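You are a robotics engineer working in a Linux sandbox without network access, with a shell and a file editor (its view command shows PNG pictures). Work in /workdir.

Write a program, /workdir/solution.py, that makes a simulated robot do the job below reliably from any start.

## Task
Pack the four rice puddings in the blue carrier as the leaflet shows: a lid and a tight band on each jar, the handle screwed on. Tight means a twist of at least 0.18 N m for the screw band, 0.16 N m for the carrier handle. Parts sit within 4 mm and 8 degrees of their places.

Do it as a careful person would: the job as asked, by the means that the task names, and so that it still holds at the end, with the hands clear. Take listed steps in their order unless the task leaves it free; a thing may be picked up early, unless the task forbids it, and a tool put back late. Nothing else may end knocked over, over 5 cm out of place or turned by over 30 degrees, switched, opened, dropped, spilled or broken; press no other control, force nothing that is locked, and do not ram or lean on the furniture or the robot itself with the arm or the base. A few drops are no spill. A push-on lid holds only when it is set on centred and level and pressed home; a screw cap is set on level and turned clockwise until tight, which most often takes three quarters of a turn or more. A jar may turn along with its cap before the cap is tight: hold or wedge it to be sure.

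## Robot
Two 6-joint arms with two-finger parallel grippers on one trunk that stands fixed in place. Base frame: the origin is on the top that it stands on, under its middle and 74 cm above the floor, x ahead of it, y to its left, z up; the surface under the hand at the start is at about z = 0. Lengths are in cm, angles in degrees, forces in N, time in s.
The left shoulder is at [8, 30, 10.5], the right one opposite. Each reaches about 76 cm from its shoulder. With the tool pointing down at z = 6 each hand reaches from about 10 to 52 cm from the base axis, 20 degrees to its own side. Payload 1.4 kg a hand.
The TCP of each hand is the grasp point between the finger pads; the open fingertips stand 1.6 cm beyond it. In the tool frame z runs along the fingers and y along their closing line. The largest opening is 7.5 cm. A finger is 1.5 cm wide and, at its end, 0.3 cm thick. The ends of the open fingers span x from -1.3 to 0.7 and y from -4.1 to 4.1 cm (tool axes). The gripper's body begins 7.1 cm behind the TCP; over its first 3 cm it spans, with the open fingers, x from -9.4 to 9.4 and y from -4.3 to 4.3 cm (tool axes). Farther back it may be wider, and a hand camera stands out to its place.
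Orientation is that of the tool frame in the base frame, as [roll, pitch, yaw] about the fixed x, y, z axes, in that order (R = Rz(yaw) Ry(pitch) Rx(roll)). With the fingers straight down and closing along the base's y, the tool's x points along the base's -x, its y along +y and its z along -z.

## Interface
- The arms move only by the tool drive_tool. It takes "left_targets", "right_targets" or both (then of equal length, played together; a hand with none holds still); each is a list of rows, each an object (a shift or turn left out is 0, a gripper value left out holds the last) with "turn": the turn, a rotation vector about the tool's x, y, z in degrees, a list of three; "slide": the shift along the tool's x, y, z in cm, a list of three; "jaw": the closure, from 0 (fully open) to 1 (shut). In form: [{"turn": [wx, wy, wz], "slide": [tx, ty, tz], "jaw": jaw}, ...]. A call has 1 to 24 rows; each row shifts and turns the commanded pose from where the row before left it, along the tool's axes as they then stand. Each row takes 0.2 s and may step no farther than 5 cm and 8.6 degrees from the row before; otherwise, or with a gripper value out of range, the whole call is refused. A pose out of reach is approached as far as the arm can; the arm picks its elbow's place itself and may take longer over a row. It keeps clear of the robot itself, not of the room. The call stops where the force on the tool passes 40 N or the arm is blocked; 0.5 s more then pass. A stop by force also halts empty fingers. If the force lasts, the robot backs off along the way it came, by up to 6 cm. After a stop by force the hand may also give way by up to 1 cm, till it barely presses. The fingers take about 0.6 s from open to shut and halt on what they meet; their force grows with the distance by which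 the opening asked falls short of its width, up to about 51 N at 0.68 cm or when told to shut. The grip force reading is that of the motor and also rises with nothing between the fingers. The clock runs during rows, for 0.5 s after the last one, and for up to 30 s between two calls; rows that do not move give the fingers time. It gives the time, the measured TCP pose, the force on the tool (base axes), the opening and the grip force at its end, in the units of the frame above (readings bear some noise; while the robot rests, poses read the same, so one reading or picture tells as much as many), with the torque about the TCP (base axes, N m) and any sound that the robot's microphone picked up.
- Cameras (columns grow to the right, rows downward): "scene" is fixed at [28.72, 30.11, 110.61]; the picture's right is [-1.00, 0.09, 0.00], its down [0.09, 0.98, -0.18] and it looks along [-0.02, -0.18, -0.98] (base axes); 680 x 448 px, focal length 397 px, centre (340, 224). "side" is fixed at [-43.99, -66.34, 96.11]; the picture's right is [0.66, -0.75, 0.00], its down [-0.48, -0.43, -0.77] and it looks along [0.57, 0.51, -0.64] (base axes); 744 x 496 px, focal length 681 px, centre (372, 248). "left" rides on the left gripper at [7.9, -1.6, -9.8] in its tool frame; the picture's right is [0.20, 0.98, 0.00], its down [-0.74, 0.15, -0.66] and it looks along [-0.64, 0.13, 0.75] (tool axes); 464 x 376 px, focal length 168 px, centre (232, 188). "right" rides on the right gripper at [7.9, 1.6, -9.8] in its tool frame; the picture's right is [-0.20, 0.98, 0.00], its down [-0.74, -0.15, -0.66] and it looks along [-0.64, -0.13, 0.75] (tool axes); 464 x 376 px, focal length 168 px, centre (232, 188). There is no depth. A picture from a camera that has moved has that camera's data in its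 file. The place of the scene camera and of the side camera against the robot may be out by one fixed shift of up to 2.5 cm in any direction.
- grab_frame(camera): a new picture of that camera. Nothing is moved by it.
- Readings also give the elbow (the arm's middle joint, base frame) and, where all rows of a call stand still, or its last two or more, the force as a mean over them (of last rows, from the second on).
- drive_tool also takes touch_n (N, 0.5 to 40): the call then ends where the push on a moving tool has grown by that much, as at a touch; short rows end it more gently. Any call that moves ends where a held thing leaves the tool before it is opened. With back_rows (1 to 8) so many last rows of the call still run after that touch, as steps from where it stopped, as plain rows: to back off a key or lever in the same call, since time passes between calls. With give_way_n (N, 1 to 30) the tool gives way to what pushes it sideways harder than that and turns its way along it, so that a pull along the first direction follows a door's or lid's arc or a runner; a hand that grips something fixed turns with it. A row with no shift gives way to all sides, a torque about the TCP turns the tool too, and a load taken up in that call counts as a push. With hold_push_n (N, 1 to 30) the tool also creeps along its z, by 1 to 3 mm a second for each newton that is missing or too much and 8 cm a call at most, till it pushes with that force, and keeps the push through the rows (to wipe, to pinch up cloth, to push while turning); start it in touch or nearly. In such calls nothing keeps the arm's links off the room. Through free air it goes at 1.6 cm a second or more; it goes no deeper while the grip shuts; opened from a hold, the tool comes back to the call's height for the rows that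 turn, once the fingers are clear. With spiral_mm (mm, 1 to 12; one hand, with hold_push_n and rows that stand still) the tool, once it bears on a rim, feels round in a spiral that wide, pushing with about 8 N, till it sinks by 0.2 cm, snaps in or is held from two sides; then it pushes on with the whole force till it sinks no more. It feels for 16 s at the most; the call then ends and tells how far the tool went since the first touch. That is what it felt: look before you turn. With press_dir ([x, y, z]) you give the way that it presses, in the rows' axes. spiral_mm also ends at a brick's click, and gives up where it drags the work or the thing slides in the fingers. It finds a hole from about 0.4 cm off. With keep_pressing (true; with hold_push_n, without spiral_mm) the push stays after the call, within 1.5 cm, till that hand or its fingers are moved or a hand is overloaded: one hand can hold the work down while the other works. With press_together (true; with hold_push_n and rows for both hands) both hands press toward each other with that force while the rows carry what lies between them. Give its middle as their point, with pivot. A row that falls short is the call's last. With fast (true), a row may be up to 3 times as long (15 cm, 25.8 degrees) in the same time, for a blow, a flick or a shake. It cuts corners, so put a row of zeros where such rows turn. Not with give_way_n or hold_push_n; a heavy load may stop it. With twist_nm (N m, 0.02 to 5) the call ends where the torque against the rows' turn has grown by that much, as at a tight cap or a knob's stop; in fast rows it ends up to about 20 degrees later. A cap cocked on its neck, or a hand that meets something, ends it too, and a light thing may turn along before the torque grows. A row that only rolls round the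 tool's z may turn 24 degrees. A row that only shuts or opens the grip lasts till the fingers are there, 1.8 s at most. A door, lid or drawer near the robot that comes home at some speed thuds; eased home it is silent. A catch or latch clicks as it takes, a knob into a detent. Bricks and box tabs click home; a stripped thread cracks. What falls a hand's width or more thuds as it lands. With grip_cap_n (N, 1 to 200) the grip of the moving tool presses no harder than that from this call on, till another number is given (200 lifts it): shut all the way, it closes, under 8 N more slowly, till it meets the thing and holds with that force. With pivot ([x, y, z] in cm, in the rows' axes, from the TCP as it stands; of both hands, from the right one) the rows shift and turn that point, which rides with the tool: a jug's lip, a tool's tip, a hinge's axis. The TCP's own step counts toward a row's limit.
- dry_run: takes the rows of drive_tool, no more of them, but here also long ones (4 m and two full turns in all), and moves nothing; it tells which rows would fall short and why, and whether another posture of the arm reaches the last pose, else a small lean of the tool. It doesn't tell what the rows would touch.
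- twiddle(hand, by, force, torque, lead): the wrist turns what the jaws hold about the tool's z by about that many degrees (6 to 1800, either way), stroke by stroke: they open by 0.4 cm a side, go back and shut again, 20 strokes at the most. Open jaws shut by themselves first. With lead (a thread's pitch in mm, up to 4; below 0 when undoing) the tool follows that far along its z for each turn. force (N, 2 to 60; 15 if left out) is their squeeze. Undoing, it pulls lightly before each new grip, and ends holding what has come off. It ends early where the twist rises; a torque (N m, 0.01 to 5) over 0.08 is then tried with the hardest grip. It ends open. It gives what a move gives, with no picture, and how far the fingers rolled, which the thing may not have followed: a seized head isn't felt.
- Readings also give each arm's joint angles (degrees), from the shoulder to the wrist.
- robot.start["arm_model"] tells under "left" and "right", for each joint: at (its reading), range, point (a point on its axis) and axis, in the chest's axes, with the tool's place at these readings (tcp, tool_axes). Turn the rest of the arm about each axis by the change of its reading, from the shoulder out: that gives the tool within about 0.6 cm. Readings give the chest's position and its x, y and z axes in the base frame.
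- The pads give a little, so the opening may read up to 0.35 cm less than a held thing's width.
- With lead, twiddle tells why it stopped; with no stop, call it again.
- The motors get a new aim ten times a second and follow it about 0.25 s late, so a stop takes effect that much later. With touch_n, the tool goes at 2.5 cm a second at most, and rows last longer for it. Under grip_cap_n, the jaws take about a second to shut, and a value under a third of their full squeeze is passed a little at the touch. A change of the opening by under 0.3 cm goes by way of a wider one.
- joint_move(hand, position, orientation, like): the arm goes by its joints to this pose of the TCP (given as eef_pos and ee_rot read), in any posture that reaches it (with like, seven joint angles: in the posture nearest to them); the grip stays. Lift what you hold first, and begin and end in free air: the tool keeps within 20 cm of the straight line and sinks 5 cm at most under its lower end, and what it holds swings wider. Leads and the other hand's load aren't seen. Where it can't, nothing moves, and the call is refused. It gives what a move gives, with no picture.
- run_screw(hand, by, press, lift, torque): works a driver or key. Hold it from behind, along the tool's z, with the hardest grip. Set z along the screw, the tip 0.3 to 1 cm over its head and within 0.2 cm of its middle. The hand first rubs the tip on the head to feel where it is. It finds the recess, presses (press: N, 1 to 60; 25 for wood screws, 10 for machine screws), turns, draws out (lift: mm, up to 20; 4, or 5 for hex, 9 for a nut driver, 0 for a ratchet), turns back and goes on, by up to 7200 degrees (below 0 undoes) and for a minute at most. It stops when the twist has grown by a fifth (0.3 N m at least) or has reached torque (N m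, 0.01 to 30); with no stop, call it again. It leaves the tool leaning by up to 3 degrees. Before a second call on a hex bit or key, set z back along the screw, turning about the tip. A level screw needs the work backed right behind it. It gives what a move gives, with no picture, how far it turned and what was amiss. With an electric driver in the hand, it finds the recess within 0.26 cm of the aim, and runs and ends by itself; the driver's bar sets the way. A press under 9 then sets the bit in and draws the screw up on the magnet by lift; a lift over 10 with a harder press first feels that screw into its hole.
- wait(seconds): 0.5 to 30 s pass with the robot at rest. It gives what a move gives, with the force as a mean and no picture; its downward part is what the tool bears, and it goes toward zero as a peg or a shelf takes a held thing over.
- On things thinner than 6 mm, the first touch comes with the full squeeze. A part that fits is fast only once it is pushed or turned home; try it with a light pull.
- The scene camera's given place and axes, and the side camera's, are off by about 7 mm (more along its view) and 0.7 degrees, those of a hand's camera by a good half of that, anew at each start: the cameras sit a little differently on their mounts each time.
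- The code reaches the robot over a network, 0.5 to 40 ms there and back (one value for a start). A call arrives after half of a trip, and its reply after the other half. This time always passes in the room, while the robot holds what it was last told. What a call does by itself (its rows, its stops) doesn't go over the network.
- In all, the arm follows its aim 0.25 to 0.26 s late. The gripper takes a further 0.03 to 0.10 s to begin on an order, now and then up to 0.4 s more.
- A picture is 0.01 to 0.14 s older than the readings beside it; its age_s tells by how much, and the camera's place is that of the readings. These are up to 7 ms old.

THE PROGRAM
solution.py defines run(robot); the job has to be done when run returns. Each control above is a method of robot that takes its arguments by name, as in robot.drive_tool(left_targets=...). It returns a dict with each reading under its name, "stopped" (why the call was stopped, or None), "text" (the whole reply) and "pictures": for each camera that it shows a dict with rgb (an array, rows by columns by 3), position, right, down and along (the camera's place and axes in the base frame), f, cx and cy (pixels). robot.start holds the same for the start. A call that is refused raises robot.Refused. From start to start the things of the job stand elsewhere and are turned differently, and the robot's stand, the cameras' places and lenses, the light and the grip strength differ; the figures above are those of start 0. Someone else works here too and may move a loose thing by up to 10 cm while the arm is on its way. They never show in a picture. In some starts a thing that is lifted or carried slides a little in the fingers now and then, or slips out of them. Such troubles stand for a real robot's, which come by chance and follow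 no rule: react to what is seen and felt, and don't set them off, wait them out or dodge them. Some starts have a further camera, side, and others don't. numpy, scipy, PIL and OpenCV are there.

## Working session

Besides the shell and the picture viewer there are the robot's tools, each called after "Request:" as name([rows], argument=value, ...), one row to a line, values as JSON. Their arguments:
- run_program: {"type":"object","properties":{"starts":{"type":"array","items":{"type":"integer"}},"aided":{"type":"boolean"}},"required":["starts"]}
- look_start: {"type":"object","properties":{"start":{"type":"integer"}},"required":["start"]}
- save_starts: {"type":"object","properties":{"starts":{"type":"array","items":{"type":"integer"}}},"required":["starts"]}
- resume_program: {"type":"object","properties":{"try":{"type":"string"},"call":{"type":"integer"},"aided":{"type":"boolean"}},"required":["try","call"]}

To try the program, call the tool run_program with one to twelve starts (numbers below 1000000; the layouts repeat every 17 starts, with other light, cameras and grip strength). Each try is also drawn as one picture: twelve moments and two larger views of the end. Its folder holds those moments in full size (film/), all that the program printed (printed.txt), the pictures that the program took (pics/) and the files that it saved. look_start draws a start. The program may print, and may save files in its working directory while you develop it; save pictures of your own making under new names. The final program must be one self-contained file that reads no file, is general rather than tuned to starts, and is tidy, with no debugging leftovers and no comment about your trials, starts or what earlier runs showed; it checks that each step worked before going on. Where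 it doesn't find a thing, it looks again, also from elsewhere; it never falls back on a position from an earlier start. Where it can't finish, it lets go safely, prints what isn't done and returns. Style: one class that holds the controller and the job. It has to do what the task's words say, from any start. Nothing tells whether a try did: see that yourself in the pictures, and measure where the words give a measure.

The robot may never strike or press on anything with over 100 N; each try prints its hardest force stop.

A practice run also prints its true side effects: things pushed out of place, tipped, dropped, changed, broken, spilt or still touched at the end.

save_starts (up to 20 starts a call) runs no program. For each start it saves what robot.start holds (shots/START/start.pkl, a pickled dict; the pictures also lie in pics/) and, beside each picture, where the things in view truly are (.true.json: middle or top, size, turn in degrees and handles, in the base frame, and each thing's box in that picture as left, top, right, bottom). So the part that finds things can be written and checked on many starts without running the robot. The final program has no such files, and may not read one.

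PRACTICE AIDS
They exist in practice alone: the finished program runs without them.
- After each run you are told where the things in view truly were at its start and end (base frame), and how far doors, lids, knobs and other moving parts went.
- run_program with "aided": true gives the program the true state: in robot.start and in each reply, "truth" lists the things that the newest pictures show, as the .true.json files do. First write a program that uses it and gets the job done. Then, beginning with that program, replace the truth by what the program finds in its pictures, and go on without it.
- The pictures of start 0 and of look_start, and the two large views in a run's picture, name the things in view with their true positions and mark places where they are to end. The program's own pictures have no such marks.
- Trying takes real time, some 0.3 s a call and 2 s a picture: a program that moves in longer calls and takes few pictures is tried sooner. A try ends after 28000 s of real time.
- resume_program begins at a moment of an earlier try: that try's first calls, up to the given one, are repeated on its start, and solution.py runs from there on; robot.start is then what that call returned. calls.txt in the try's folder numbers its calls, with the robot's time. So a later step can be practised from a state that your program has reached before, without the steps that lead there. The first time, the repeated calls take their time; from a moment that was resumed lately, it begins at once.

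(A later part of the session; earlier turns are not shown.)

```bash
cd /workdir; cat > t80.py <<'E'
import glob,cv2,numpy as np,sys
I=[]
for d in sorted(glob.glob(f'runs/{sys.argv[1]}_*')):
    im=cv2.imread(sorted(glob.glob(d+'/pics/*.png'))[-1])[::-1,::-1].copy(); im=(255*np.clip(im/np.percentile(im,98),0,1)**.8).astype(np.uint8)
    cv2.putText(im,d[9:],(5,20),0,.7,(0,255,255),2); I.append(im)
while len(I)%4: I.append(I[0]*0)
cv2.imwrite(f'v/ends{sys.argv[1]}.png',np.vstack([np.hstack(I[i:i+4]) for i in range(0,len(I),4)]))
E
python t80.py 029
```

```text
(no output)
```

View /workdir/v/ends029.png

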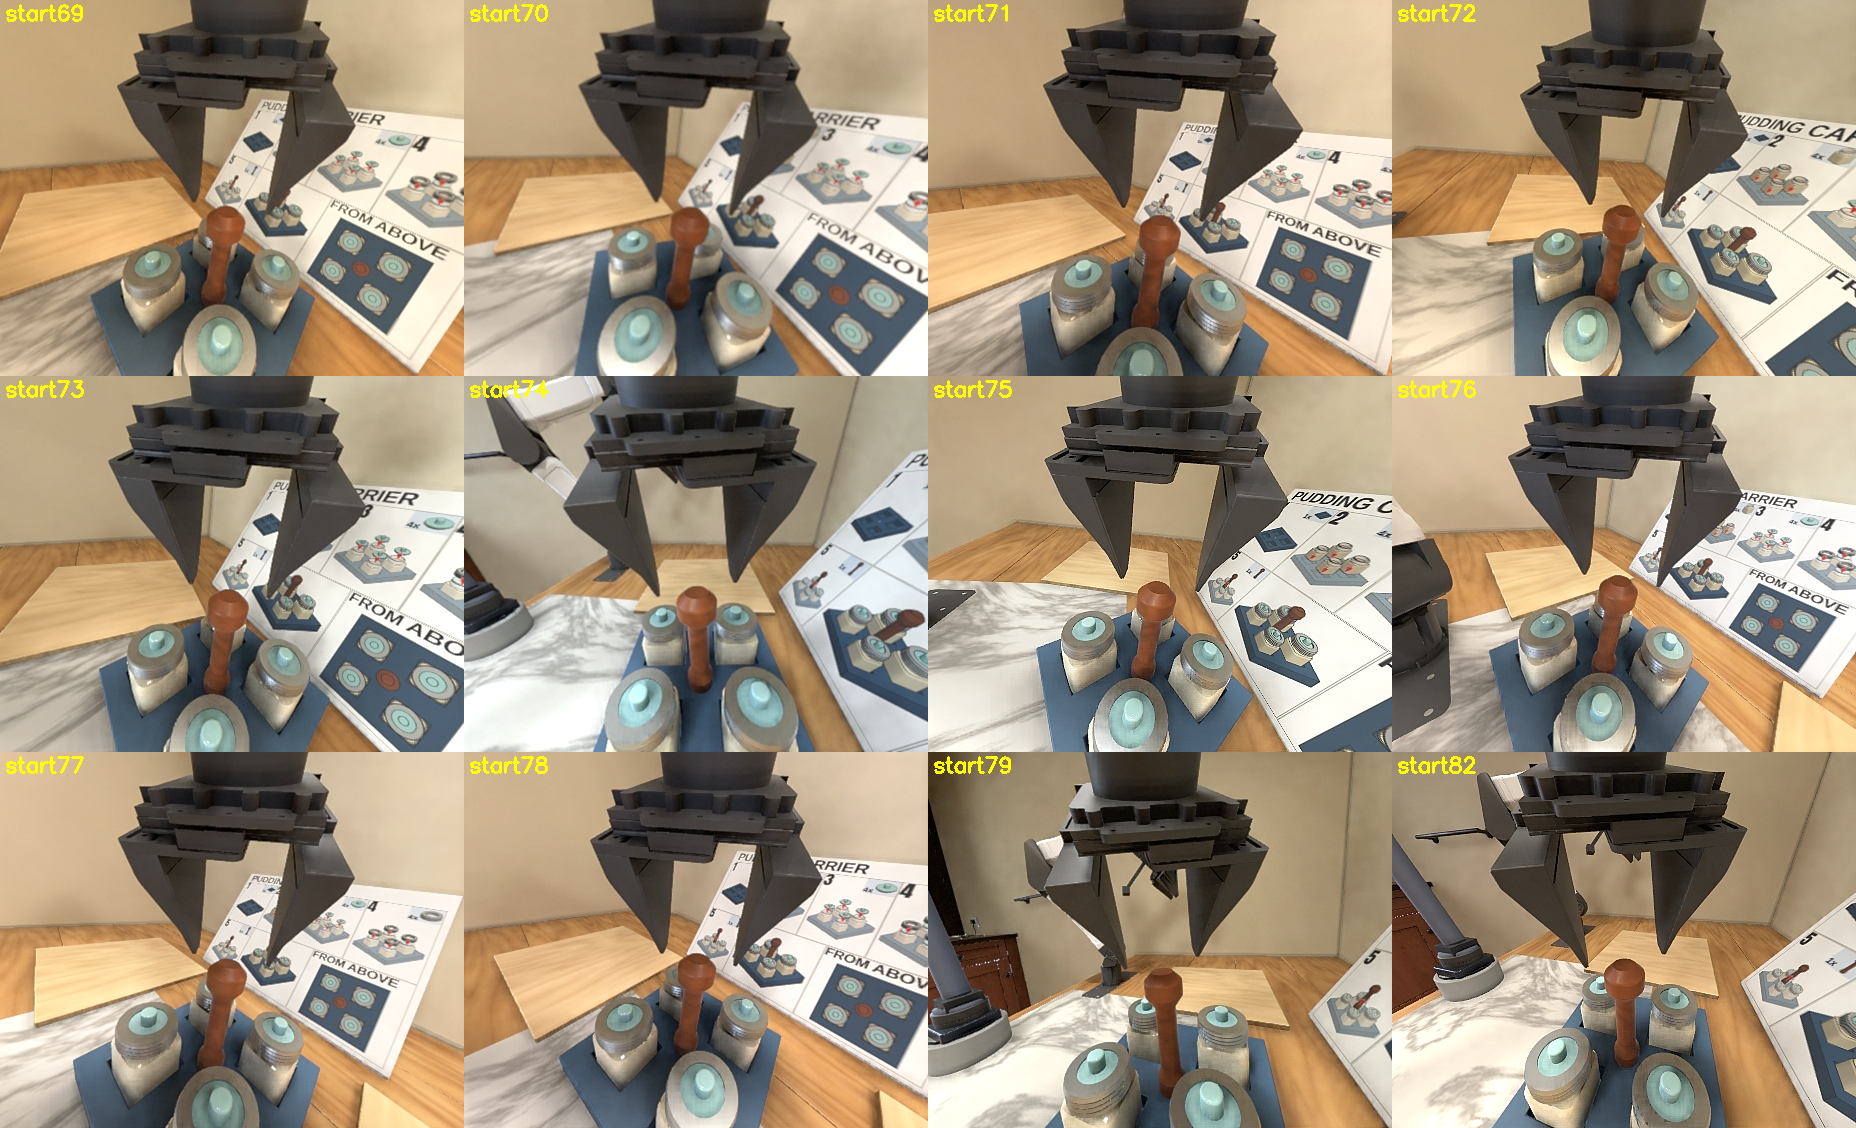

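```bash
cd /workdir; ls runs/029_start76/pics | grep png | tail -12 | tr '\n' ' '; echo; ls runs/029_start72/pics | grep png | tr '\n' ' '; echo; python - <<'E'
import glob,cv2,numpy as np
f=cv2.imread('runs/029_start76/film/09_817s.png'); print(f.shape); h,w=f.shape[:2]
c=cv2.resize(f[int(.36*h):int(.62*h),int(.3*w):int(.52*w)],(464,376),interpolation=cv2.INTER_CUBIC)
P=sorted(glob.glob('runs/029_start76/pics/*.png'))[-8:-1]
I=[c]+[cv2.imread(p)[::-1,::-1] for p in P]
cv2.imwrite('v/lid76.png',np.vstack([np.hstack(I[:4]),np.hstack(I[4:])]))
E
cat runs/029_start72/printed.txt; sed -n 1,5p runs/029_start72/calls.txt | cut -c1-200
```

```text
523_right.png 529_left.png 557_left.png 563_right.png 571_right.png 576_right.png 582_right.png 590_right.png 595_right.png 599_right.png 606_left.png 658_left.png 
000_left.png 000_right.png 000_scene.png 000_side.png 003_left.png 004_right.png 007_left.png 008_right.png 010_left.png 011_right.png 014_left.png 015_right.png 017_left.png 018_right.png 021_left.png 022_right.png 024_left.png 025_right.png 027_left.png 028_right.png 031_left.png 032_right.png 034_left.png 035_right.png 038_left.png 039_right.png 040_left.png 042_left.png 045_left.png 047_left.png 050_left.png 052_left.png 054_left.png 057_left.png 059_left.png 062_left.png 064_left.png 068_left.png 069_right.png 073_right.png 075_right.png 078_right.png 080_right.png 082_right.png 085_right.png 087_right.png 090_right.png 092_right.png 094_right.png 097_right.png 101_left.png 110_left.png 120_left.png 123_left.png 138_left.png 139_right.png 141_left.png 142_right.png 145_left.png 146_right.png 148_left.png 149_right.png 151_left.png 152_right.png 154_left.png 155_right.png 158_left.png 159_right.png 161_left.png 162_right.png 164_left.png 165_right.png 167_left.png 168_right.png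 171_left.png 172_right.png 176_left.png 184_left.png 194_left.png 198_left.png 206_left.png 215_left.png 221_left.png 222_right.png 224_left.png 225_right.png 227_left.png 228_right.png 230_left.png 231_right.png 233_left.png 234_right.png 236_left.png 237_right.png 240_left.png 241_right.png 243_left.png 244_right.png 246_left.png 247_right.png 249_left.png 250_right.png 252_left.png 253_right.png 257_left.png 264_left.png 274_left.png 278_left.png 287_left.png 291_left.png 294_left.png 300_right.png 309_right.png 314_right.png 317_right.png 323_left.png 331_left.png 335_left.png 338_left.png 344_right.png 351_right.png 355_right.png 363_left.png 372_left.png 376_left.png 379_left.png 384_left.png 392_left.png 396_left.png 400_left.png 405_left.png 424_left.png 427_left.png 434_left.png 441_left.png 445_left.png 449_left.png 468_left.png 471_left.png 478_left.png 484_left.png 488_left.png 493_left.png 518_left.png 524_right.png 532_right.png 536_right.png 544_left.png 554_left.png 558_left.png 562_left.png 566_left.png 584_left.png 589_left.png 596_left.png 602_left.png 606_left.png 610_left.png 664_left.png 
(400, 640, 3)
Looking again: the jar has slipped out.
Looking again: no loose jar is seen.
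1 1.6 s drive_tool
2 4.7 s drive_tool
3 4.7 s grab_frame
4 4.7 s grab_frame
5 6.3 s drive_tool
```

View /workdir/v/lid76.png

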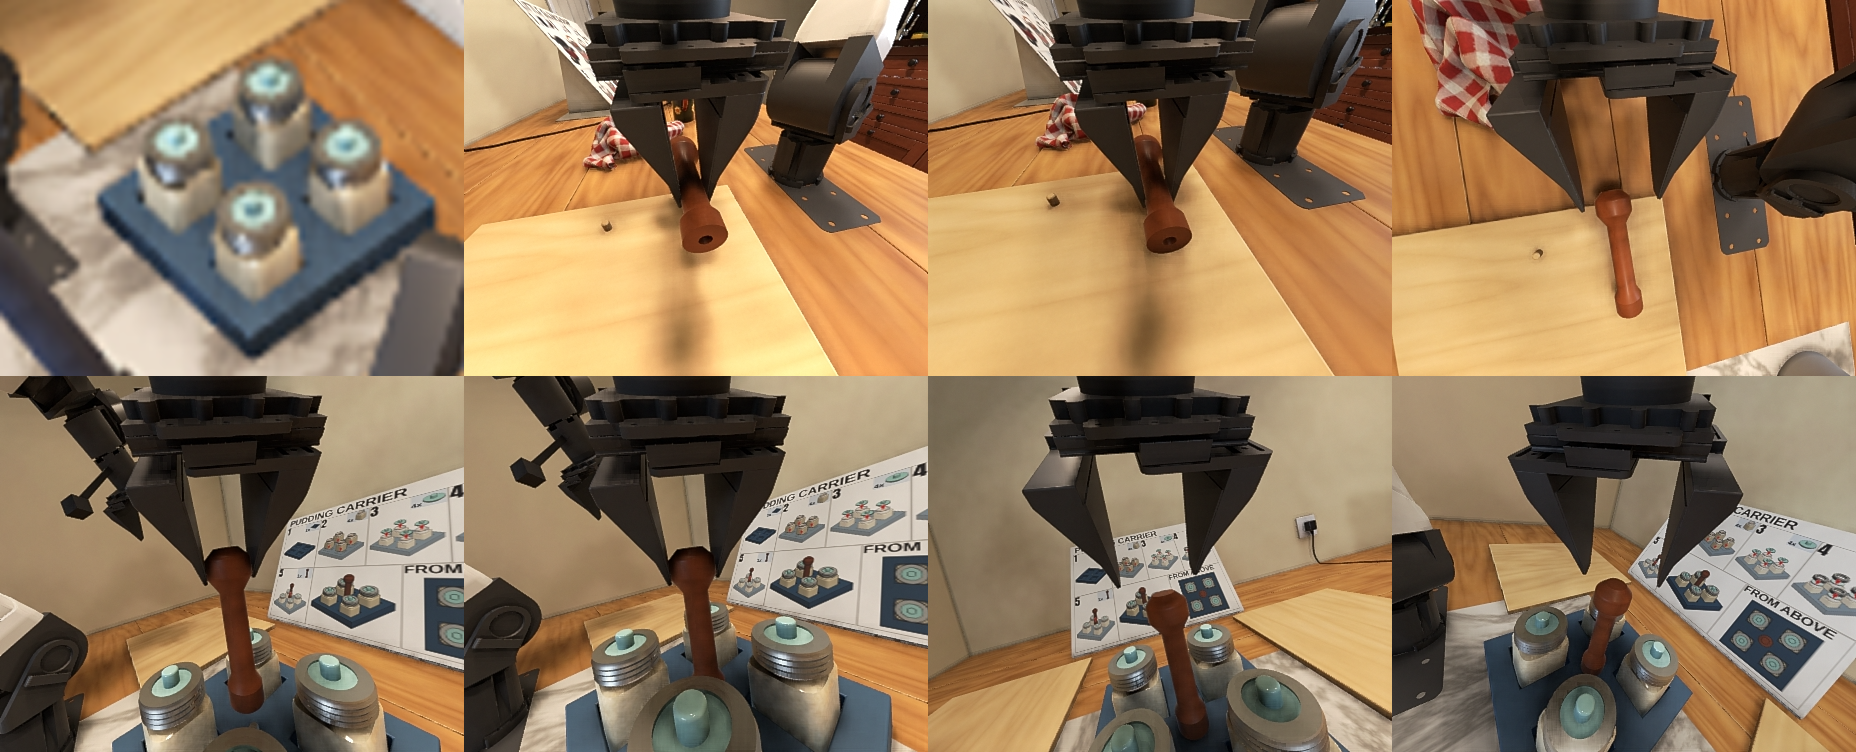

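Request:
run_program(starts=[80,81,83,84,85,170008,340005,510014,680004,850011,17009,34007])

```text
start 80: the program ran to its end; ended at 884 s after 529 calls; force stops 0; side effects: none; picture: runs/030_start80/film.png
truly, at the start (base frame, cm): jar carrier middle [39.7, 4.6, 2.0], turned -175.0 degrees; pudding jar middle [26.3, 27.4, 4.3], turned -24.0 degrees; pudding jar lid middle [31.2, -10.2, 1.1], turned 6.0 degrees; pudding jar middle [28.1, 45.1, 4.3], turned -90.0 degrees; pudding jar lid middle [15.6, 4.6, 1.1], turned 122.0 degrees; pudding jar middle [40.6, 36.2, 4.3], turned -53.0 degrees; pudding jar lid middle [16.3, -15.3, 1.1], turned -138.0 degrees; pudding jar middle [45.1, 47.1, 3.9], turned -119.0 degrees; pudding jar lid middle [28.5, -35.9, 2.1], turned -99.0 degrees; screw band middle [34.5, -26.6, 1.8], turned 91.0 degrees; screw band middle [44.2, -40.8, 1.4], turned -146.0 degrees; screw band middle [19.6, -5.7, 0.8], turned 53.0 degrees; screw band middle [41.3, -18.1, 1.8], turned 13.0 degrees; carrier handle middle [36.0, -43.7, 6.1], turned 32.0 degrees; pudding board middle [36.5, 32.2, 0.5], turned -91.0 degrees; lid board middle [35.5, -26.0, 1.0], turned -90.0 degrees
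truly, at the end (base frame, cm): jar carrier middle [39.7, 4.6, 2.0], turned -175.0 degrees; pudding jar middle [34.7, 8.8, 4.3], turned -85.0 degrees; pudding jar lid middle [35.5, -0.5, 8.1], turned 12.0 degrees; pudding jar middle [35.5, -0.5, 4.3], turned -174.0 degrees; pudding jar lid middle [34.7, 8.9, 8.1], turned 150.0 degrees; pudding jar middle [43.8, 9.6, 4.3], turned -83.0 degrees; pudding jar lid middle [43.8, 9.6, 8.1], turned -79.0 degrees; pudding jar middle [44.7, 0.5, 4.3], turned -176.0 degrees; pudding jar lid middle [44.7, 0.5, 8.1], turned -26.0 degrees; screw band middle [34.7, 8.8, 7.4], turned 41.0 degrees; screw band middle [44.7, 0.5, 7.4], turned -168.0 degrees; screw band middle [43.8, 9.6, 7.4], turned -7.0 degrees; screw band middle [35.5, -0.5, 7.4], turned -54.0 degrees; carrier handle middle [39.7, 4.6, 8.9], turned 113.0 degrees; pudding board middle [36.5, 32.2, 0.5], turned -91.0 degrees; napkin middle [34.5, -57.9, 2.1], its own corners [[37.2, -50.3, 0.1], [42.2, -58.4, 0.1], [32.9, -69.1, 0.1], [26.0, -62.7, 0.1]], 27% lying open

start 81: the program ran to its end; ended at 828 s after 483 calls; force stops 0; side effects: none; picture: runs/030_start81/film.png
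truly, at the start (base frame, cm): jar carrier middle [35.4, -8.1, 2.0], turned -91.0 degrees; pudding jar middle [31.6, 10.0, 4.3], turned 1.0 degrees; pudding jar lid middle [34.5, -53.1, 1.1], turned 2.0 degrees; pudding jar middle [52.1, 20.0, 3.8], turned 77.0 degrees; pudding jar lid middle [17.5, -31.1, 1.1], turned -20.0 degrees; pudding jar middle [41.1, 6.7, 3.9], turned -55.0 degrees; pudding jar lid middle [46.9, -27.6, 2.1], turned -128.0 degrees; pudding jar middle [20.2, 6.1, 3.3], turned -17.0 degrees; pudding jar lid middle [21.1, -19.4, 1.1], turned 171.0 degrees; screw band middle [48.8, -42.0, 1.8], turned 93.0 degrees; screw band middle [35.0, -27.0, 1.8], turned -154.0 degrees; screw band middle [32.0, -36.0, 1.8], turned 90.0 degrees; screw band middle [20.4, -43.6, 1.5], turned -69.0 degrees; carrier handle middle [41.9, -34.7, 7.1], turned -87.0 degrees; pudding board middle [35.5, 22.0, 0.5], turned -90.0 degrees; napkin middle [34.5, -67.9, 2.1], its own corners [[37.2, -60.3, 0.1], [42.2, -68.4, 0.1], [32.9, -79.1, 0.1], [26.0, -72.7, 0.1]], 27% lying open
truly, at the end (base frame, cm): jar carrier middle [35.4, -8.1, 2.0], turned -91.0 degrees; pudding jar middle [40.0, -3.6, 4.3], turned -3.0 degrees; pudding jar lid middle [39.9, -12.8, 8.1], turned 67.0 degrees; pudding jar middle [39.9, -12.8, 4.3], turned 1.0 degrees; pudding jar lid middle [40.0, -3.7, 8.1], turned 170.0 degrees; pudding jar middle [30.6, -12.6, 4.3], turned -91.0 degrees; pudding jar lid middle [30.9, -3.3, 8.1], turned -80.0 degrees; pudding jar middle [30.9, -3.4, 4.3], turned -90.0 degrees; pudding jar lid middle [30.6, -12.6, 8.1], turned -163.0 degrees; screw band middle [39.9, -12.8, 7.4], turned 33.0 degrees; screw band middle [30.6, -12.6, 7.4], turned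 165.0 degrees; screw band middle [40.0, -3.6, 7.4], turned 48.0 degrees; screw band middle [30.9, -3.4, 7.4], turned -121.0 degrees; carrier handle middle [35.4, -8.1, 8.9], turned -30.0 degrees; lid board middle [35.5, -36.0, 1.0], turned -90.0 degrees; pudding board middle [35.5, 22.0, 0.5], turned -90.0 degrees

start 83: the program ran to its end; ended at 1085 s after 676 calls; force stops 0; side effects: none; picture: runs/030_start83/film.png
truly, at the start (base frame, cm): jar carrier middle [36.5, 15.9, 2.0], turned -98.0 degrees; pudding jar middle [29.4, 47.5, 4.3], turned -142.0 degrees; pudding jar lid middle [29.4, -23.1, 2.1], turned -157.0 degrees; pudding jar middle [50.9, 41.4, 4.0], turned -92.0 degrees; pudding jar lid middle [31.3, -0.9, 1.3], turned -142.0 degrees; pudding jar middle [16.6, 23.4, 3.3], turned -148.0 degrees; pudding jar lid middle [19.4, -0.3, 1.1], turned 13.0 degrees; pudding jar middle [35.7, 33.6, 4.3], turned 17.0 degrees; pudding jar lid middle [19.1, 15.8, 1.1], turned -2.0 degrees; screw band middle [32.2, -33.9, 0.8], turned -175.0 degrees; screw band middle [18.7, -22.1, 0.8], turned -91.0 degrees; screw band middle [16.0, -9.1, 0.8], turned 121.0 degrees; screw band middle [44.9, -23.8, 1.8], turned 70.0 degrees; carrier handle middle [36.6, -9.6, 7.1], turned -108.0 degrees; pudding board middle [35.5, 42.0, 0.5], turned -90.0 degrees; lid board middle [35.5, -16.0, 1.0], turned -90.0 degrees
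truly, at the end (base frame, cm): jar carrier middle [36.5, 15.9, 2.0], turned -98.0 degrees; pudding jar middle [40.4, 10.6, 4.3], turned 173.0 degrees; pudding jar lid middle [40.4, 10.6, 8.1], turned -103.0 degrees; pudding jar middle [31.3, 12.0, 4.3], turned -96.0 degrees; pudding jar lid middle [32.6, 21.0, 8.1], turned -123.0 degrees; pudding jar middle [32.6, 21.1, 4.3], turned -97.0 degrees; pudding jar lid middle [31.4, 11.9, 8.1], turned 51.0 degrees; pudding jar middle [41.7, 19.8, 4.3], turned -9.0 degrees; pudding jar lid middle [41.6, 19.8, 8.1], turned 2.0 degrees; screw band middle [32.6, 21.1, 7.4], turned -92.0 degrees; screw band middle [41.7, 19.8, 7.4], turned -97.0 degrees; screw band middle [31.3, 12.0, 7.4], turned 61.0 degrees; screw band middle [40.4, 10.6, 7.4], turned -35.0 degrees; carrier handle middle [36.5, 15.9, 8.9], turned -74.0 degrees; pudding board middle [35.5, 42.0, 0.5], turned -90.0 degrees; napkin middle [34.5, -47.9, 2.1], its own corners [[37.2, -40.3, 0.1], [42.2, -48.4, 0.1], [32.9, -59.1, 0.1], [26.0, -52.7, 0.1]], 27% lying open
Looking again: the jar is not where it was.
Looking again: there is no way to set the band down as it is held.
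Letting go: the band does not go into its place.

start 84: the program ran to its end; ended at 949 s after 576 calls; force stops 0; side effects: none; picture: runs/030_start84/film.png
truly, at the start (base frame, cm): jar carrier middle [19.7, 0.6, 2.0], turned -176.0 degrees; pudding jar middle [45.3, 29.2, 4.3], turned 137.0 degrees; pudding jar lid middle [43.5, -13.8, 2.1], turned -84.0 degrees; pudding jar middle [19.7, 22.7, 3.8], turned -105.0 degrees; pudding jar lid middle [47.9, 14.9, 1.1], turned -76.0 degrees; pudding jar middle [31.9, 33.0, 4.3], turned 38.0 degrees; pudding jar lid middle [17.5, -22.5, 1.1], turned 140.0 degrees; pudding jar middle [38.9, 43.5, 4.3], turned 125.0 degrees; pudding jar lid middle [33.2, -17.7, 2.1], turned -146.0 degrees; screw band middle [54.4, -24.1, 0.8], turned 78.0 degrees; screw band middle [33.2, -42.9, 0.8], turned -129.0 degrees; screw band middle [28.1, -27.6, 1.8], turned 45.0 degrees; screw band middle [42.7, -33.2, 1.8], turned -16.0 degrees; carrier handle middle [35.4, -30.1, 7.1], turned 0.0 degrees; pudding board middle [36.3, 35.2, 0.5], turned -91.0 degrees; lid board middle [35.5, -26.0, 1.0], turned -90.0 degrees
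truly, at the end (base frame, cm): jar carrier middle [19.7, 0.6, 2.0], turned -176.0 degrees; pudding jar middle [23.9, 5.4, 4.3], turned 94.0 degrees; pudding jar lid middle [14.8, 4.9, 8.1], turned -35.0 degrees; pudding jar middle [14.8, 4.8, 4.3], turned -86.0 degrees; pudding jar lid middle [24.6, -3.7, 8.1], turned -122.0 degrees; pudding jar middle [15.4, -4.2, 4.3], turned -86.0 degrees; pudding jar lid middle [15.4, -4.2, 8.1], turned -142.0 degrees; pudding jar middle [24.5, -3.7, 4.3], turned 6.0 degrees; pudding jar lid middle [23.9, 5.4, 8.1], turned -105.0 degrees; screw band middle [14.8, 4.8, 7.4], turned 37.0 degrees; screw band middle [23.9, 5.4, 7.4], turned 145.0 degrees; screw band middle [15.4, -4.2, 7.4], turned 39.0 degrees; screw band middle [24.5, -3.7, 7.4], turned 161.0 degrees; carrier handle middle [19.7, 0.6, 8.9], turned 70.0 degrees; pudding board middle [36.3, 35.2, 0.5], turned -91.0 degrees; napkin middle [34.5, -57.9, 2.1], its own corners [[37.2, -50.3, 0.1], [42.2, -58.4, 0.1], [32.9, -69.1, 0.1], [26.0, -62.7, 0.1]], 27% lying open
Looking again: the lid is not where it was.

start 85: the program ran to its end; ended at 968 s after 595 calls; force stops 0; side effects: none; picture: runs/030_start85/film.png
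truly, at the start (base frame, cm): jar carrier middle [30.3, 11.9, 2.0], turned 25.0 degrees; pudding jar middle [21.5, 51.1, 4.3], turned 44.0 degrees; pudding jar lid middle [45.8, -11.0, 2.1], turned 97.0 degrees; pudding jar middle [41.8, 41.2, 4.3], turned 89.0 degrees; pudding jar lid middle [43.7, -23.9, 2.1], turned 23.0 degrees; pudding jar middle [32.7, 53.4, 4.3], turned 130.0 degrees; pudding jar lid middle [48.0, 9.4, 1.1], turned 31.0 degrees; pudding jar middle [38.8, 31.4, 4.3], turned 103.0 degrees; pudding jar lid middle [20.6, -6.1, 1.8], turned -106.0 degrees; screw band middle [35.2, -6.1, 1.8], turned 111.0 degrees; screw band middle [53.9, -14.0, 0.8], turned -3.0 degrees; screw band middle [29.4, -23.3, 1.8], turned -87.0 degrees; screw band middle [16.1, -20.0, 0.8], turned 177.0 degrees; carrier handle middle [36.1, -38.2, 1.7], turned 2.0 degrees; pudding board middle [33.4, 43.4, 0.5], turned -112.0 degrees; lid board middle [35.5, -16.0, 1.0], turned -90.0 degrees
truly, at the end (base frame, cm): jar carrier middle [30.3, 11.8, 2.0], turned 24.0 degrees; pudding jar middle [28.0, 5.7, 4.3], turned -65.0 degrees; pudding jar lid middle [24.2, 14.1, 8.1], turned 132.0 degrees; pudding jar middle [24.2, 14.1, 4.3], turned 26.0 degrees; pudding jar lid middle [27.9, 5.6, 8.1], turned 65.0 degrees; pudding jar middle [36.4, 9.5, 4.3], turned 24.0 degrees; pudding jar lid middle [32.6, 17.9, 8.1], turned 54.0 degrees; pudding jar middle [32.6, 17.8, 4.3], turned 24.0 degrees; pudding jar lid middle [36.5, 9.5, 8.1], turned -54.0 degrees; screw band middle [28.0, 5.7, 7.4], turned 63.0 degrees; screw band middle [36.4, 9.5, 7.4], turned -65.0 degrees; screw band middle [24.2, 14.1, 7.4], turned -117.0 degrees; screw band middle [32.6, 17.8, 7.4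], turned 175.0 degrees; carrier handle middle [30.3, 11.8, 8.9], turned -173.0 degrees; napkin middle [34.4, -48.1, 2.0], its own corners [[37.2, -40.1, 0.1], [42.2, -48.4, 0.1], [32.9, -59.1, 0.1], [26.0, -52.5, 0.1]], 26% lying open; pudding board middle [33.4, 43.4, 0.5], turned -112.0 degrees
Looking again: the jar is not where it was.

start 170008: the program ran to its end; ended at 957 s after 587 calls; force stops 0; side effects: none; picture: runs/030_start170008/film.png
truly, at the start (base frame, cm): jar carrier middle [22.8, 13.6, 2.0], turned 91.0 degrees; pudding jar middle [14.4, 32.9, 3.9], turned 106.0 degrees; pudding jar lid middle [35.5, -22.7, 2.1], turned 115.0 degrees; pudding jar middle [30.8, 33.6, 4.3], turned 148.0 degrees; pudding jar lid middle [42.6, -28.3, 2.1], turned -111.0 degrees; pudding jar middle [16.8, 52.9, 4.3], turned 101.0 degrees; pudding jar lid middle [38.3, -2.0, 1.7], turned 0.0 degrees; pudding jar middle [39.0, 22.4, 3.3], turned 144.0 degrees; pudding jar lid middle [29.6, -13.7, 2.1], turned 169.0 degrees; screw band middle [48.6, -13.5, 0.8], turned -19.0 degrees; screw band middle [37.5, 4.5, 0.8], turned 12.0 degrees; screw band middle [22.4, -30.6, 1.4], turned -180.0 degrees; screw band middle [11.6, -8.1, 0.8], turned 153.0 degrees; carrier handle middle [35.3, -37.6, 1.7], turned -180.0 degrees; pudding board middle [30.5, 42.0, 0.5], turned -90.0 degrees; lid board middle [30.5, -16.0, 1.0], turned -90.0 degrees
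truly, at the end (base frame, cm): jar carrier middle [22.8, 13.6, 2.0], turned 91.0 degrees; pudding jar middle [18.0, 18.2, 4.3], turned -180.0 degrees; pudding jar lid middle [18.0, 18.2, 8.1], turned 173.0 degrees; pudding jar middle [27.3, 18.3, 4.3], turned -179.0 degrees; pudding jar lid middle [27.3, 9.1, 8.1], turned -39.0 degrees; pudding jar middle [27.4, 9.1, 4.3], turned 1.0 degrees; pudding jar lid middle [27.3, 18.4, 8.1], turned 61.0 degrees; pudding jar middle [18.2, 8.9, 4.3], turned 91.0 degrees; pudding jar lid middle [18.2, 8.9, 8.1], turned -146.0 degrees; screw band middle [27.4, 9.1, 7.4], turned -72.0 degrees; screw band middle [18.0, 18.2, 7.4], turned -38.0 degrees; screw band middle [18.2, 8.9, 7.4], turned -157.0 degrees; screw band middle [27.3, 18.3, 7.4], turned 119.0 degrees; carrier handle middle [22.8, 13.6, 8.9], turned 34.0 degrees; napkin middle [29.5, -48.1, 1.9], its own corners [[32.5, -40.0, 0.1], [37.3, -48.4, 0.1], [27.9, -59.1, 0.1], [21.0, -52.7, 0.1]], 27% lying open; pudding board middle [30.5, 42.0, 0.5], turned -90.0 degrees
Looking again: the band does not sit right.

start 340005: the program ran to its end; ended at 855 s after 527 calls; force stops 0; side effects: none; picture: runs/030_start340005/film.png
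truly, at the start (base frame, cm): jar carrier middle [41.1, 11.8, 2.0], turned 7.0 degrees; pudding jar middle [36.3, 39.5, 4.3], turned -9.0 degrees; pudding jar lid middle [29.3, -31.3, 1.1], turned -154.0 degrees; pudding jar middle [22.2, 46.9, 4.3], turned 172.0 degrees; pudding jar lid middle [37.2, -4.0, 2.1], turned 61.0 degrees; pudding jar middle [22.0, 38.9, 4.3], turned -123.0 degrees; pudding jar lid middle [15.7, 7.9, 1.1], turned 165.0 degrees; pudding jar middle [17.1, 29.7, 3.9], turned -153.0 degrees; pudding jar lid middle [21.2, -0.2, 1.1], turned 164.0 degrees; screw band middle [55.5, -13.9, 0.8], turned -117.0 degrees; screw band middle [24.9, 9.3, 0.8], turned -164.0 degrees; screw band middle [16.0, -11.7, 0.8], turned -159.0 degrees; screw band middle [34.9, -13.1, 1.8], turned 78.0 degrees; carrier handle middle [27.4, -4.3, 7.1], turned 179.0 degrees; pudding board middle [34.7, 39.0, 0.5], turned -99.0 degrees; lid board middle [35.5, -16.0, 1.0], turned -90.0 degrees
truly, at the end (base frame, cm): jar carrier middle [41.1, 11.8, 2.0], turned 7.0 degrees; pudding jar middle [46.2, 7.8, 4.3], turned 9.0 degrees; pudding jar lid middle [46.2, 7.7, 8.1], turned -97.0 degrees; pudding jar middle [37.1, 6.7, 4.3], turned 96.0 degrees; pudding jar lid middle [45.1, 16.8, 8.1], turned 94.0 degrees; pudding jar middle [45.2, 16.9, 4.3], turned -172.0 degrees; pudding jar lid middle [37.0, 6.7, 8.1], turned -166.0 degrees; pudding jar middle [36.0, 15.8, 4.3], turned -82.0 degrees; pudding jar lid middle [36.0, 15.8, 8.1], turned -170.0 degrees; screw band middle [46.2, 7.8, 7.4], turned 167.0 degrees; screw band middle [37.1, 6.7, 7.4], turned 100.0 degrees; screw band middle [45.2, 16.9, 7.4], turned 158.0 degrees; screw band middle [36.0,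 15.8, 7.4], turned 37.0 degrees; carrier handle middle [41.1, 11.8, 8.9], turned -146.0 degrees; napkin middle [34.5, -47.9, 2.1], its own corners [[37.2, -40.3, 0.1], [42.2, -48.4, 0.1], [32.9, -59.1, 0.1], [26.0, -52.7, 0.1]], 27% lying open; pudding board middle [34.7, 39.0, 0.5], turned -99.0 degrees

start 510014: the program ran to its end; ended at 799 s after 475 calls; force stops 0; side effects: none; picture: runs/030_start510014/film.png
truly, at the start (base frame, cm): jar carrier middle [35.5, -7.0, 2.0], turned -90.0 degrees; pudding jar middle [33.7, 37.6, 3.8], turned -20.0 degrees; pudding jar lid middle [16.6, -34.8, 1.1], turned -115.0 degrees; pudding jar middle [51.9, 29.5, 3.8], turned -84.0 degrees; pudding jar lid middle [27.3, -21.7, 1.7], turned -145.0 degrees; pudding jar middle [27.6, 7.3, 3.9], turned -137.0 degrees; pudding jar lid middle [36.7, -21.1, 1.3], turned -77.0 degrees; pudding jar middle [25.8, 17.5, 4.3], turned 146.0 degrees; pudding jar lid middle [49.5, -5.5, 1.1], turned -97.0 degrees; screw band middle [49.2, -42.4, 1.8], turned -36.0 degrees; screw band middle [25.9, -46.6, 1.8], turned 11.0 degrees; screw band middle [19.3, -7.9, 0.8], turned -107.0 degrees; screw band middle [39.0, -42.9, 1.8], turned 21.0 degrees; carrier handle middle [52.6, -32.6, 6.1], turned -146.0 degrees; pudding board middle [35.1, 21.9, 0.5], turned -94.0 degrees; napkin middle [34.5, -67.9, 2.1], its own corners [[37.2, -60.3, 0.1], [42.2, -68.4, 0.1], [32.9, -79.1, 0.1], [26.0, -72.7, 0.1]], 27% lying open
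truly, at the end (base frame, cm): jar carrier middle [35.5, -7.0, 2.0], turned -90.0 degrees; pudding jar middle [30.9, -2.4, 4.3], turned -89.0 degrees; pudding jar lid middle [30.8, -2.4, 8.1], turned 35.0 degrees; pudding jar middle [40.1, -11.6, 4.3], turned -180.0 degrees; pudding jar lid middle [40.1, -11.6, 8.1], turned -173.0 degrees; pudding jar middle [30.9, -11.6, 4.3], turned -179.0 degrees; pudding jar lid middle [30.8, -11.7, 8.1], turned -89.0 degrees; pudding jar middle [40.1, -2.5, 4.3], turned -179.0 degrees; pudding jar lid middle [40.1, -2.5, 8.1], turned -122.0 degrees; screw band middle [40.1, -11.6, 7.4], turned -90.0 degrees; screw band middle [30.9, -11.6, 7.4], turned -28.0 degrees; screw band middle [40.1, -2.5, 7.4], turned 127.0 degrees; screw band middle [30.9, -2.4, 7.4], turned -21.0 degrees; carrier handle middle [35.5, -7.0, 8.9], turned -102.0 degrees; lid board middle [35.5, -36.0, 1.0], turned -90.0 degrees; pudding board middle [35.1, 21.9, 0.5], turned -94.0 degrees

start 680004: the program ran to its end; ended at 928 s after 569 calls; force stops 0; side effects: none; picture: runs/030_start680004/film.png
truly, at the start (base frame, cm): jar carrier middle [38.8, 16.3, 2.0], turned -80.0 degrees; pudding jar middle [47.7, 35.0, 4.3], turned -110.0 degrees; pudding jar lid middle [42.1, -5.4, 2.1], turned 15.0 degrees; pudding jar middle [20.3, 18.7, 3.3], turned -177.0 degrees; pudding jar lid middle [53.2, -21.5, 1.1], turned -174.0 degrees; pudding jar middle [26.0, 34.9, 4.3], turned 93.0 degrees; pudding jar lid middle [28.8, -30.9, 1.3], turned 34.0 degrees; pudding jar middle [19.9, 26.9, 3.3], turned 30.0 degrees; pudding jar lid middle [17.5, -10.9, 1.1], turned 138.0 degrees; screw band middle [44.2, -27.3, 1.8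], turned 83.0 degrees; screw band middle [32.9, -16.4, 1.8], turned -99.0 degrees; screw band middle [17.2, 9.5, 0.8], turned -38.0 degrees; screw band middle [20.7, -1.9, 1.3], turned 36.0 degrees; carrier handle middle [32.6, 1.3, 6.1], turned -140.0 degrees; pudding board middle [37.3, 42.1, 0.5], turned -91.0 degrees; lid board middle [35.5, -16.0, 1.0], turned -90.0 degrees
truly, at the end (base frame, cm): jar carrier middle [38.8, 16.3, 2.0], turned -80.0 degrees; pudding jar middle [44.1, 12.6, 4.3], turned -80.0 degrees; pudding jar lid middle [44.2, 12.5, 8.1], turned 34.0 degrees; pudding jar middle [42.5, 21.6, 4.3], turned -79.0 degrees; pudding jar lid middle [35.1, 10.9, 8.1], turned -149.0 degrees; pudding jar middle [35.1, 11.0, 4.3], turned 101.0 degrees; pudding jar lid middle [42.5, 21.6, 8.1], turned 122.0 degrees; pudding jar middle [33.4, 20.0, 4.3], turned 12.0 degrees; pudding jar lid middle [33.4, 19.9, 8.1], turned -166.0 degrees; screw band middle [42.5, 21.6, 7.4], turned 68.0 degrees; screw band middle [44.1, 12.6, 7.4], turned -164.0 degrees; screw band middle [35.1, 11.0, 7.4], turned -131.0 degrees; screw band middle [33.4, 20.0, 7.4], turned -17.0 degrees; carrier handle middle [38.8, 16.3, 8.9], turned -115.0 degrees; napkin middle [34.5, -47.9, 2.1], its own corners [[37.2, -40.3, 0.1], [42.2, -48.4, 0.1], [32.9, -59.1, 0.1], [26.0, -52.7, 0.1]], 27% lying open; daisy pitcher middle [22.5, -59.8, 6.0], turned -90.0 degrees
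Looking again: the lid is not where it was.

start 850011: the program ran to its end; ended at 941 s after 568 calls; force stops 0; side effects: none; picture: runs/030_start850011/film.png
truly, at the start (base frame, cm): jar carrier middle [35.5, 3.0, 2.0], turned -90.0 degrees; pudding jar middle [20.7, 11.4, 3.3], turned -116.0 degrees; pudding jar lid middle [48.9, -13.2, 2.1], turned -19.0 degrees; pudding jar middle [29.6, 46.9, 3.9], turned 93.0 degrees; pudding jar lid middle [55.3, -24.5, 1.1], turned 129.0 degrees; pudding jar middle [18.7, 37.2, 3.8], turned 144.0 degrees; pudding jar lid middle [39.1, -13.1, 2.1], turned 66.0 degrees; pudding jar middle [30.3, 23.6, 4.3], turned 8.0 degrees; pudding jar lid middle [17.4, -9.8, 1.1], turned -64.0 degrees; screw band middle [33.2, -30.4, 1.8], turned 60.0 degrees; screw band middle [15.6, -21.8, 0.8], turned -147.0 degrees; screw band middle [30.6, -15.3, 1.8], turned 88.0 degrees; screw band middle [24.2, -36.5, 1.8], turned -53.0 degrees; carrier handle middle [41.3, -47.1, 1.7], turned 4.0 degrees; pudding board middle [35.5, 32.0, 0.5], turned -90.0 degrees; lid board middle [35.5, -26.0, 1.0], turned -90.0 degrees
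truly, at the end (base frame, cm): jar carrier middle [35.6, 3.0, 2.0], turned -90.0 degrees; pudding jar middle [31.0, 7.6, 4.3], turned -89.0 degrees; pudding jar lid middle [31.0, -1.6, 8.1], turned 12.0 degrees; pudding jar middle [40.1, 7.6, 4.3], turned 92.0 degrees; pudding jar lid middle [40.1, -1.7, 8.1], turned 155.0 degrees; pudding jar middle [30.9, -1.6, 4.3], turned 2.0 degrees; pudding jar lid middle [40.1, 7.6, 8.1], turned 85.0 degrees; pudding jar middle [40.2, -1.6, 4.3], turned 0.0 degrees; pudding jar lid middle [31.0, 7.6, 8.1], turned -32.0 degrees; screw band middle [40.2, -1.6, 7.4], turned 0.0 degrees; screw band middle [40.1, 7.6, 7.4], turned -152.0 degrees; screw band middle [30.9, -1.6, 7.4], turned 15.0 degrees; screw band middle [31.0, 7.6, 7.4], turned -35.0 degrees; carrier handle middle [35.6, 3.0, 8.9], turned -161.0 degrees; pudding board middle [35.5, 32.0, 0.5], turned -90.0 degrees; napkin middle [34.5, -58.1, 2.0], its own corners [[37.7, -48.9, 0.1], [42.2, -58.4, 0.1], [33.0, -69.1, 0.1], [26.0, -62.7, 0.1]], 27% lying open

start 17009: the program ran to its end; ended at 899 s after 561 calls; force stops 0; side effects: none; picture: runs/030_start17009/film.png
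truly, at the start (base frame, cm): jar carrier middle [34.4, 5.4, 2.0], turned -86.0 degrees; pudding jar middle [47.5, 44.3, 4.3], turned -101.0 degrees; pudding jar lid middle [47.4, -12.7, 2.1], turned -54.0 degrees; pudding jar middle [38.4, 49.4, 4.3], turned 70.0 degrees; pudding jar lid middle [17.4, -9.4, 1.1], turned -145.0 degrees; pudding jar middle [22.4, 29.4, 4.3], turned 84.0 degrees; pudding jar lid middle [38.7, -10.2, 2.1], turned 24.0 degrees; pudding jar middle [42.0, 24.1, 4.3], turned -19.0 degrees; pudding jar lid middle [17.2, -1.9, 1.1], turned 5.0 degrees; screw band middle [37.5, -23.5, 1.8], turned 75.0 degrees; screw band middle [24.0, -29.0, 1.8], turned 64.0 degrees; screw band middle [46.4, -30.8, 1.8], turned -64.0 degrees; carrier handle middle [49.9, -4.8, 6.1], turned -98.0 degrees; pudding board middle [35.5, 37.0, 0.5], turned -90.0 degrees; lid board middle [35.5, -21.0, 1.0], turned -90.0 degrees; napkin middle [34.5, -52.9, 2.1], its own corners [[37.2, -45.3, 0.1], [42.2, -53.4, 0.1], [32.9, -64.1, 0.1], [26.0, -57.7, 0.1]], 27% lying open
truly, at the end (base frame, cm): jar carrier middle [34.4, 5.4, 2.0], turned -86.0 degrees; pudding jar middle [30.1, 0.5, 4.3], turned -84.0 degrees; pudding jar lid middle [29.4, 9.7, 8.1], turned -64.0 degrees; pudding jar middle [38.6, 10.3, 4.3], turned 5.0 degrees; pudding jar lid middle [30.0, 0.5, 8.1], turned -155.0 degrees; pudding jar middle [29.4, 9.7, 4.3], turned 4.0 degrees; pudding jar lid middle [39.3, 1.2, 8.1], turned 38.0 degrees; pudding jar middle [39.3, 1.2, 4.3], turned 2.0 degrees; pudding jar lid middle [38.6, 10.2, 8.1], turned 38.0 degrees; screw band middle [38.6, 10.3, 7.4], turned 44.0 degrees; screw band middle [39.3, 1.2, 7.4], turned -1.0 degrees; screw band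 middle [29.4, 9.7, 7.4], turned 45.0 degrees; screw band middle [30.1, 0.5, 7.4], turned -110.0 degrees; carrier handle middle [34.4, 5.4, 8.9], turned -69.0 degrees; napkin middle [34.5, -52.9, 2.1], its own corners [[37.2, -45.3, 0.1], [42.2, -53.4, 0.1], [32.9, -64.1, 0.1], [26.0, -57.7, 0.1]], 27% lying open; pudding board middle [35.5, 37.0, 0.5], turned -90.0 degrees
truly, parts that move: left lid clip turns from 0 (shut) to 70 (open) degrees: 70 at the start, 70 to 70 on the way, 70 at the end
Looking again: the fingers missed the band.

start 34007: the program ran to its end; ended at 1009 s after 620 calls; force stops 0; side effects: none; picture: runs/030_start34007/film.png
truly, at the start (base frame, cm): jar carrier middle [38.2, 21.4, 2.0], turned -62.0 degrees; pudding jar middle [22.8, 64.6, 4.3], turned 39.0 degrees; pudding jar lid middle [34.8, -21.4, 1.1], turned 101.0 degrees; pudding jar middle [21.0, 50.7, 4.3], turned 118.0 degrees; pudding jar lid middle [47.9, -11.1, 2.1], turned 71.0 degrees; pudding jar middle [37.2, 49.7, 4.3], turned 32.0 degrees; pudding jar lid middle [20.9, 19.5, 1.1], turned 27.0 degrees; pudding jar middle [15.7, 43.4, 3.8], turned -25.0 degrees; pudding jar lid middle [42.7, -20.0, 1.7], turned -128.0 degrees; screw band middle [26.9, -18.9, 1.8], turned 168.0 degrees; screw band middle [16.5, -3.9, 0.8], turned 110.0 degrees; screw band middle [20.5, 10.9, 0.8], turned -110.0 degrees; screw band middle [19.1, -13.4, 1.3], turned -95.0 degrees; carrier handle middle [37.6, -10.9, 7.1], turned 5.0 degrees; napkin middle [34.5, -37.9, 2.1], its own corners [[37.2, -30.3, 0.1], [42.2, -38.4, 0.1], [32.9, -49.1, 0.1], [26.0, -42.7, 0.1]], 27% lying open; pudding carrier leaflet middle [62.9, 20.7, 13.3], turned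 -91.0 degrees
truly, at the end (base frame, cm): jar carrier middle [38.2, 21.4, 2.0], turned -62.0 degrees; pudding jar middle [36.3, 15.2, 4.3], turned -60.0 degrees; pudding jar lid middle [44.4, 19.5, 8.1], turned 154.0 degrees; pudding jar middle [40.1, 27.6, 4.3], turned 120.0 degrees; pudding jar lid middle [36.3, 15.2, 8.1], turned 107.0 degrees; pudding jar middle [44.5, 19.5, 4.3], turned 29.0 degrees; pudding jar lid middle [40.2, 27.6, 8.1], turned 37.0 degrees; pudding jar middle [32.0, 23.3, 4.3], turned -152.0 degrees; pudding jar lid middle [32.1, 23.3, 8.1], turned -72.0 degrees; screw band middle [36.3, 15.2, 7.4], turned 87.0 degrees; screw band middle [32.0, 23.3, 7.4], turned 67.0 degrees; screw band middle [44.5, 19.5, 7.4], turned -178.0 degrees; screw band middle [40.1, 27.6, 7.4], turned -117.0 degrees; carrier handle middle [38.2, 21.4, 8.9], turned 42.0 degrees; daisy pitcher middle [22.5, -49.8, 6.0], turned -90.0 degrees; napkin middle [34.5, -37.9, 2.1], its own corners [[37.2, -30.3, 0.1], [42.2, -38.4, 0.1], [32.9, -49.1, 0.1], [26.0, -42.7, 0.1]], 27% lying open
truly, parts that move: left lid clip turns from 0 (shut) to 70 (open) degrees: 70 at the start, 70 to 70 on the way, 70 at the end
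Looking again: the fingers missed the lid.
```

```bash
cd /workdir; for r in 030_start83 030_start170008 030_start17009 029_start77 030_start34007; do echo $r; ls runs/$r/pics | grep png | sed 's/_left.png/L/;s/_right.png/R/' | tail -n +51 | tr '\n' ' '; echo; done
```

```text
030_start83
100L 108L 119L 122L 131L 141L 147R 153L 154R 157L 158R 160L 161R 163L 164R 166L 167R 170L 171R 173L 174R 176L 177R 179L 180R 182L 183R 186L 187R 191L 199L 209L 213L 222L 233L 238L 247L 252L 255L 258L 266L 271L 274L 277L 284L 289L 292L 298R 306R 312R 315R 322L 330L 334L 337L 342L 360L 367R 375R 381R 386R 391L 417L 422R 429R 436R 440R 446R 450R 457R 461R 467R 471R 480R 490L 491R 493L 494R 496L 497R 499L 500R 502L 503R 505L 506R 509L 510R 512L 513R 515L 516R 518L 519R 521L 522R 526R 534R 538R 546L 554L 559L 563L 567L 587L 592R 599R 603R 611L 619L 624L 627L 631L 651L 655L 663L 667L 672L 676L 726L 
030_start170008
099L 109L 119L 123L 131L 140L 143L 152L 161L 165L 174L 187R 195R 205R 210R 218R 223R 226R 229R 238R 243R 246R 253L 262L 266L 269L 274R 282R 286R 289R 294R 302R 309R 313R 317R 339R 342R 351R 357R 361R 365R 388R 395L 402L 406L 410L 414L 419L 423L 442L 449L 450R 452L 453R 456L 457R 459L 460R 462L 463R 465L 466R 468L 469R 471L 472R 474L 475R 477L 478R 480L 481R 486L 493L 497L 501L 504L 533L 539R 547R 551R 558R 566R 572R 576R 582L 635L 
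030_start17009
100L 109L 119L 122L 133L 142L 145L 155L 164L 168L 177L 185L 192R 200R 204R 207R 214L 223L 227L 230L 235R 243R 247R 250R 254R 261R 265R 269R 273R 282R 287R 291R 296R 317R 320R 327R 334R 338R 341R 367R 370R 378R 384R 388R 394L 419L 422L 436L 437R 439L 440R 442L 443R 445L 446R 448L 449R 451L 452R 454L 455R 457L 458R 460L 461R 463L 464R 467L 468R 472L 482L 486L 490L 494L 518L 524R 532R 538R 542R 549L 609L 
029_start77
100L 109L 119L 122L 133L 143L 146L 156L 166L 170L 179L 188L 195R 203R 207R 210R 217L 226L 230L 233L 238R 246R 250R 253R 257R 265R 269R 273R 277R 286R 290R 294R 299R 321R 324R 332R 341R 345R 349R 376R 379R 386L 387R 389L 390R 392L 393R 395L 396R 398L 399R 402L 403R 405L 406R 408L 409R 411L 412R 414L 415R 417L 418R 423R 430R 434R 438R 445L 469L 472L 485L 486R 488L 489R 491L 492R 494L 495R 497L 498R 500L 501R 503L 504R 506L 507R 509L 510R 512L 513R 515L 516R 521L 529L 534L 538L 542L 567L 573R 580R 586R 590R 597L 656L 
030_start34007
099L 107L 119L 122L 126L 134L 143L 146L 156L 166L 170L 179L 188L 193L 200L 207L 210L 217R 229L 230R 232L 233R 235L 236R 238L 239R 241L 242R 244L 245R 247L 248R 251L 252R 254L 255R 257L 258R 260L 261R 266R 274R 279R 282R 288L 299L 303L 306L 312R 320R 327R 334L 342L 346L 349L 353L 362L 368L 372L 376L 381L 385L 404L 408L 415L 421L 425L 430L 451L 454L 461L 466L 470L 474L 493L 496L 504L 507L 513L 517L 523L 528L 534L 538L 544L 548L 555L 559L 562L 586L 590L 598L 605L 609L 613L 669L 
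```

```bash
cd /workdir; cat > t81.py <<'E'
import glob,cv2,numpy as np,sys
I=[]
for a in sys.argv[2:]:
    r,ns=a.split(':')
    for n in ns.split(','):
        im=cv2.imread(glob.glob(f'runs/{r}/pics/{int(n):03d}_*.png')[0])[::-1,::-1].copy(); im=(255*np.clip(im/np.percentile(im,98),0,1)**.8).astype(np.uint8)
        cv2.putText(im,r[9:]+' #'+n,(5,20),0,.7,(0,255,255),2); I.append(im)
while len(I)%4: I.append(I[0]*0)
cv2.imwrite(f'v/{sys.argv[1]}.png',np.vstack([np.hstack(I[i:i+4]) for i in range(0,len(I),4)]))
E
python t81.py setbacks030 030_start83:422,429,436,440,450,461,480,526 030_start170008:423,442 030_start17009:422,472 029_start77:472,521 030_start34007:217,266
```

```text
(no output)
```

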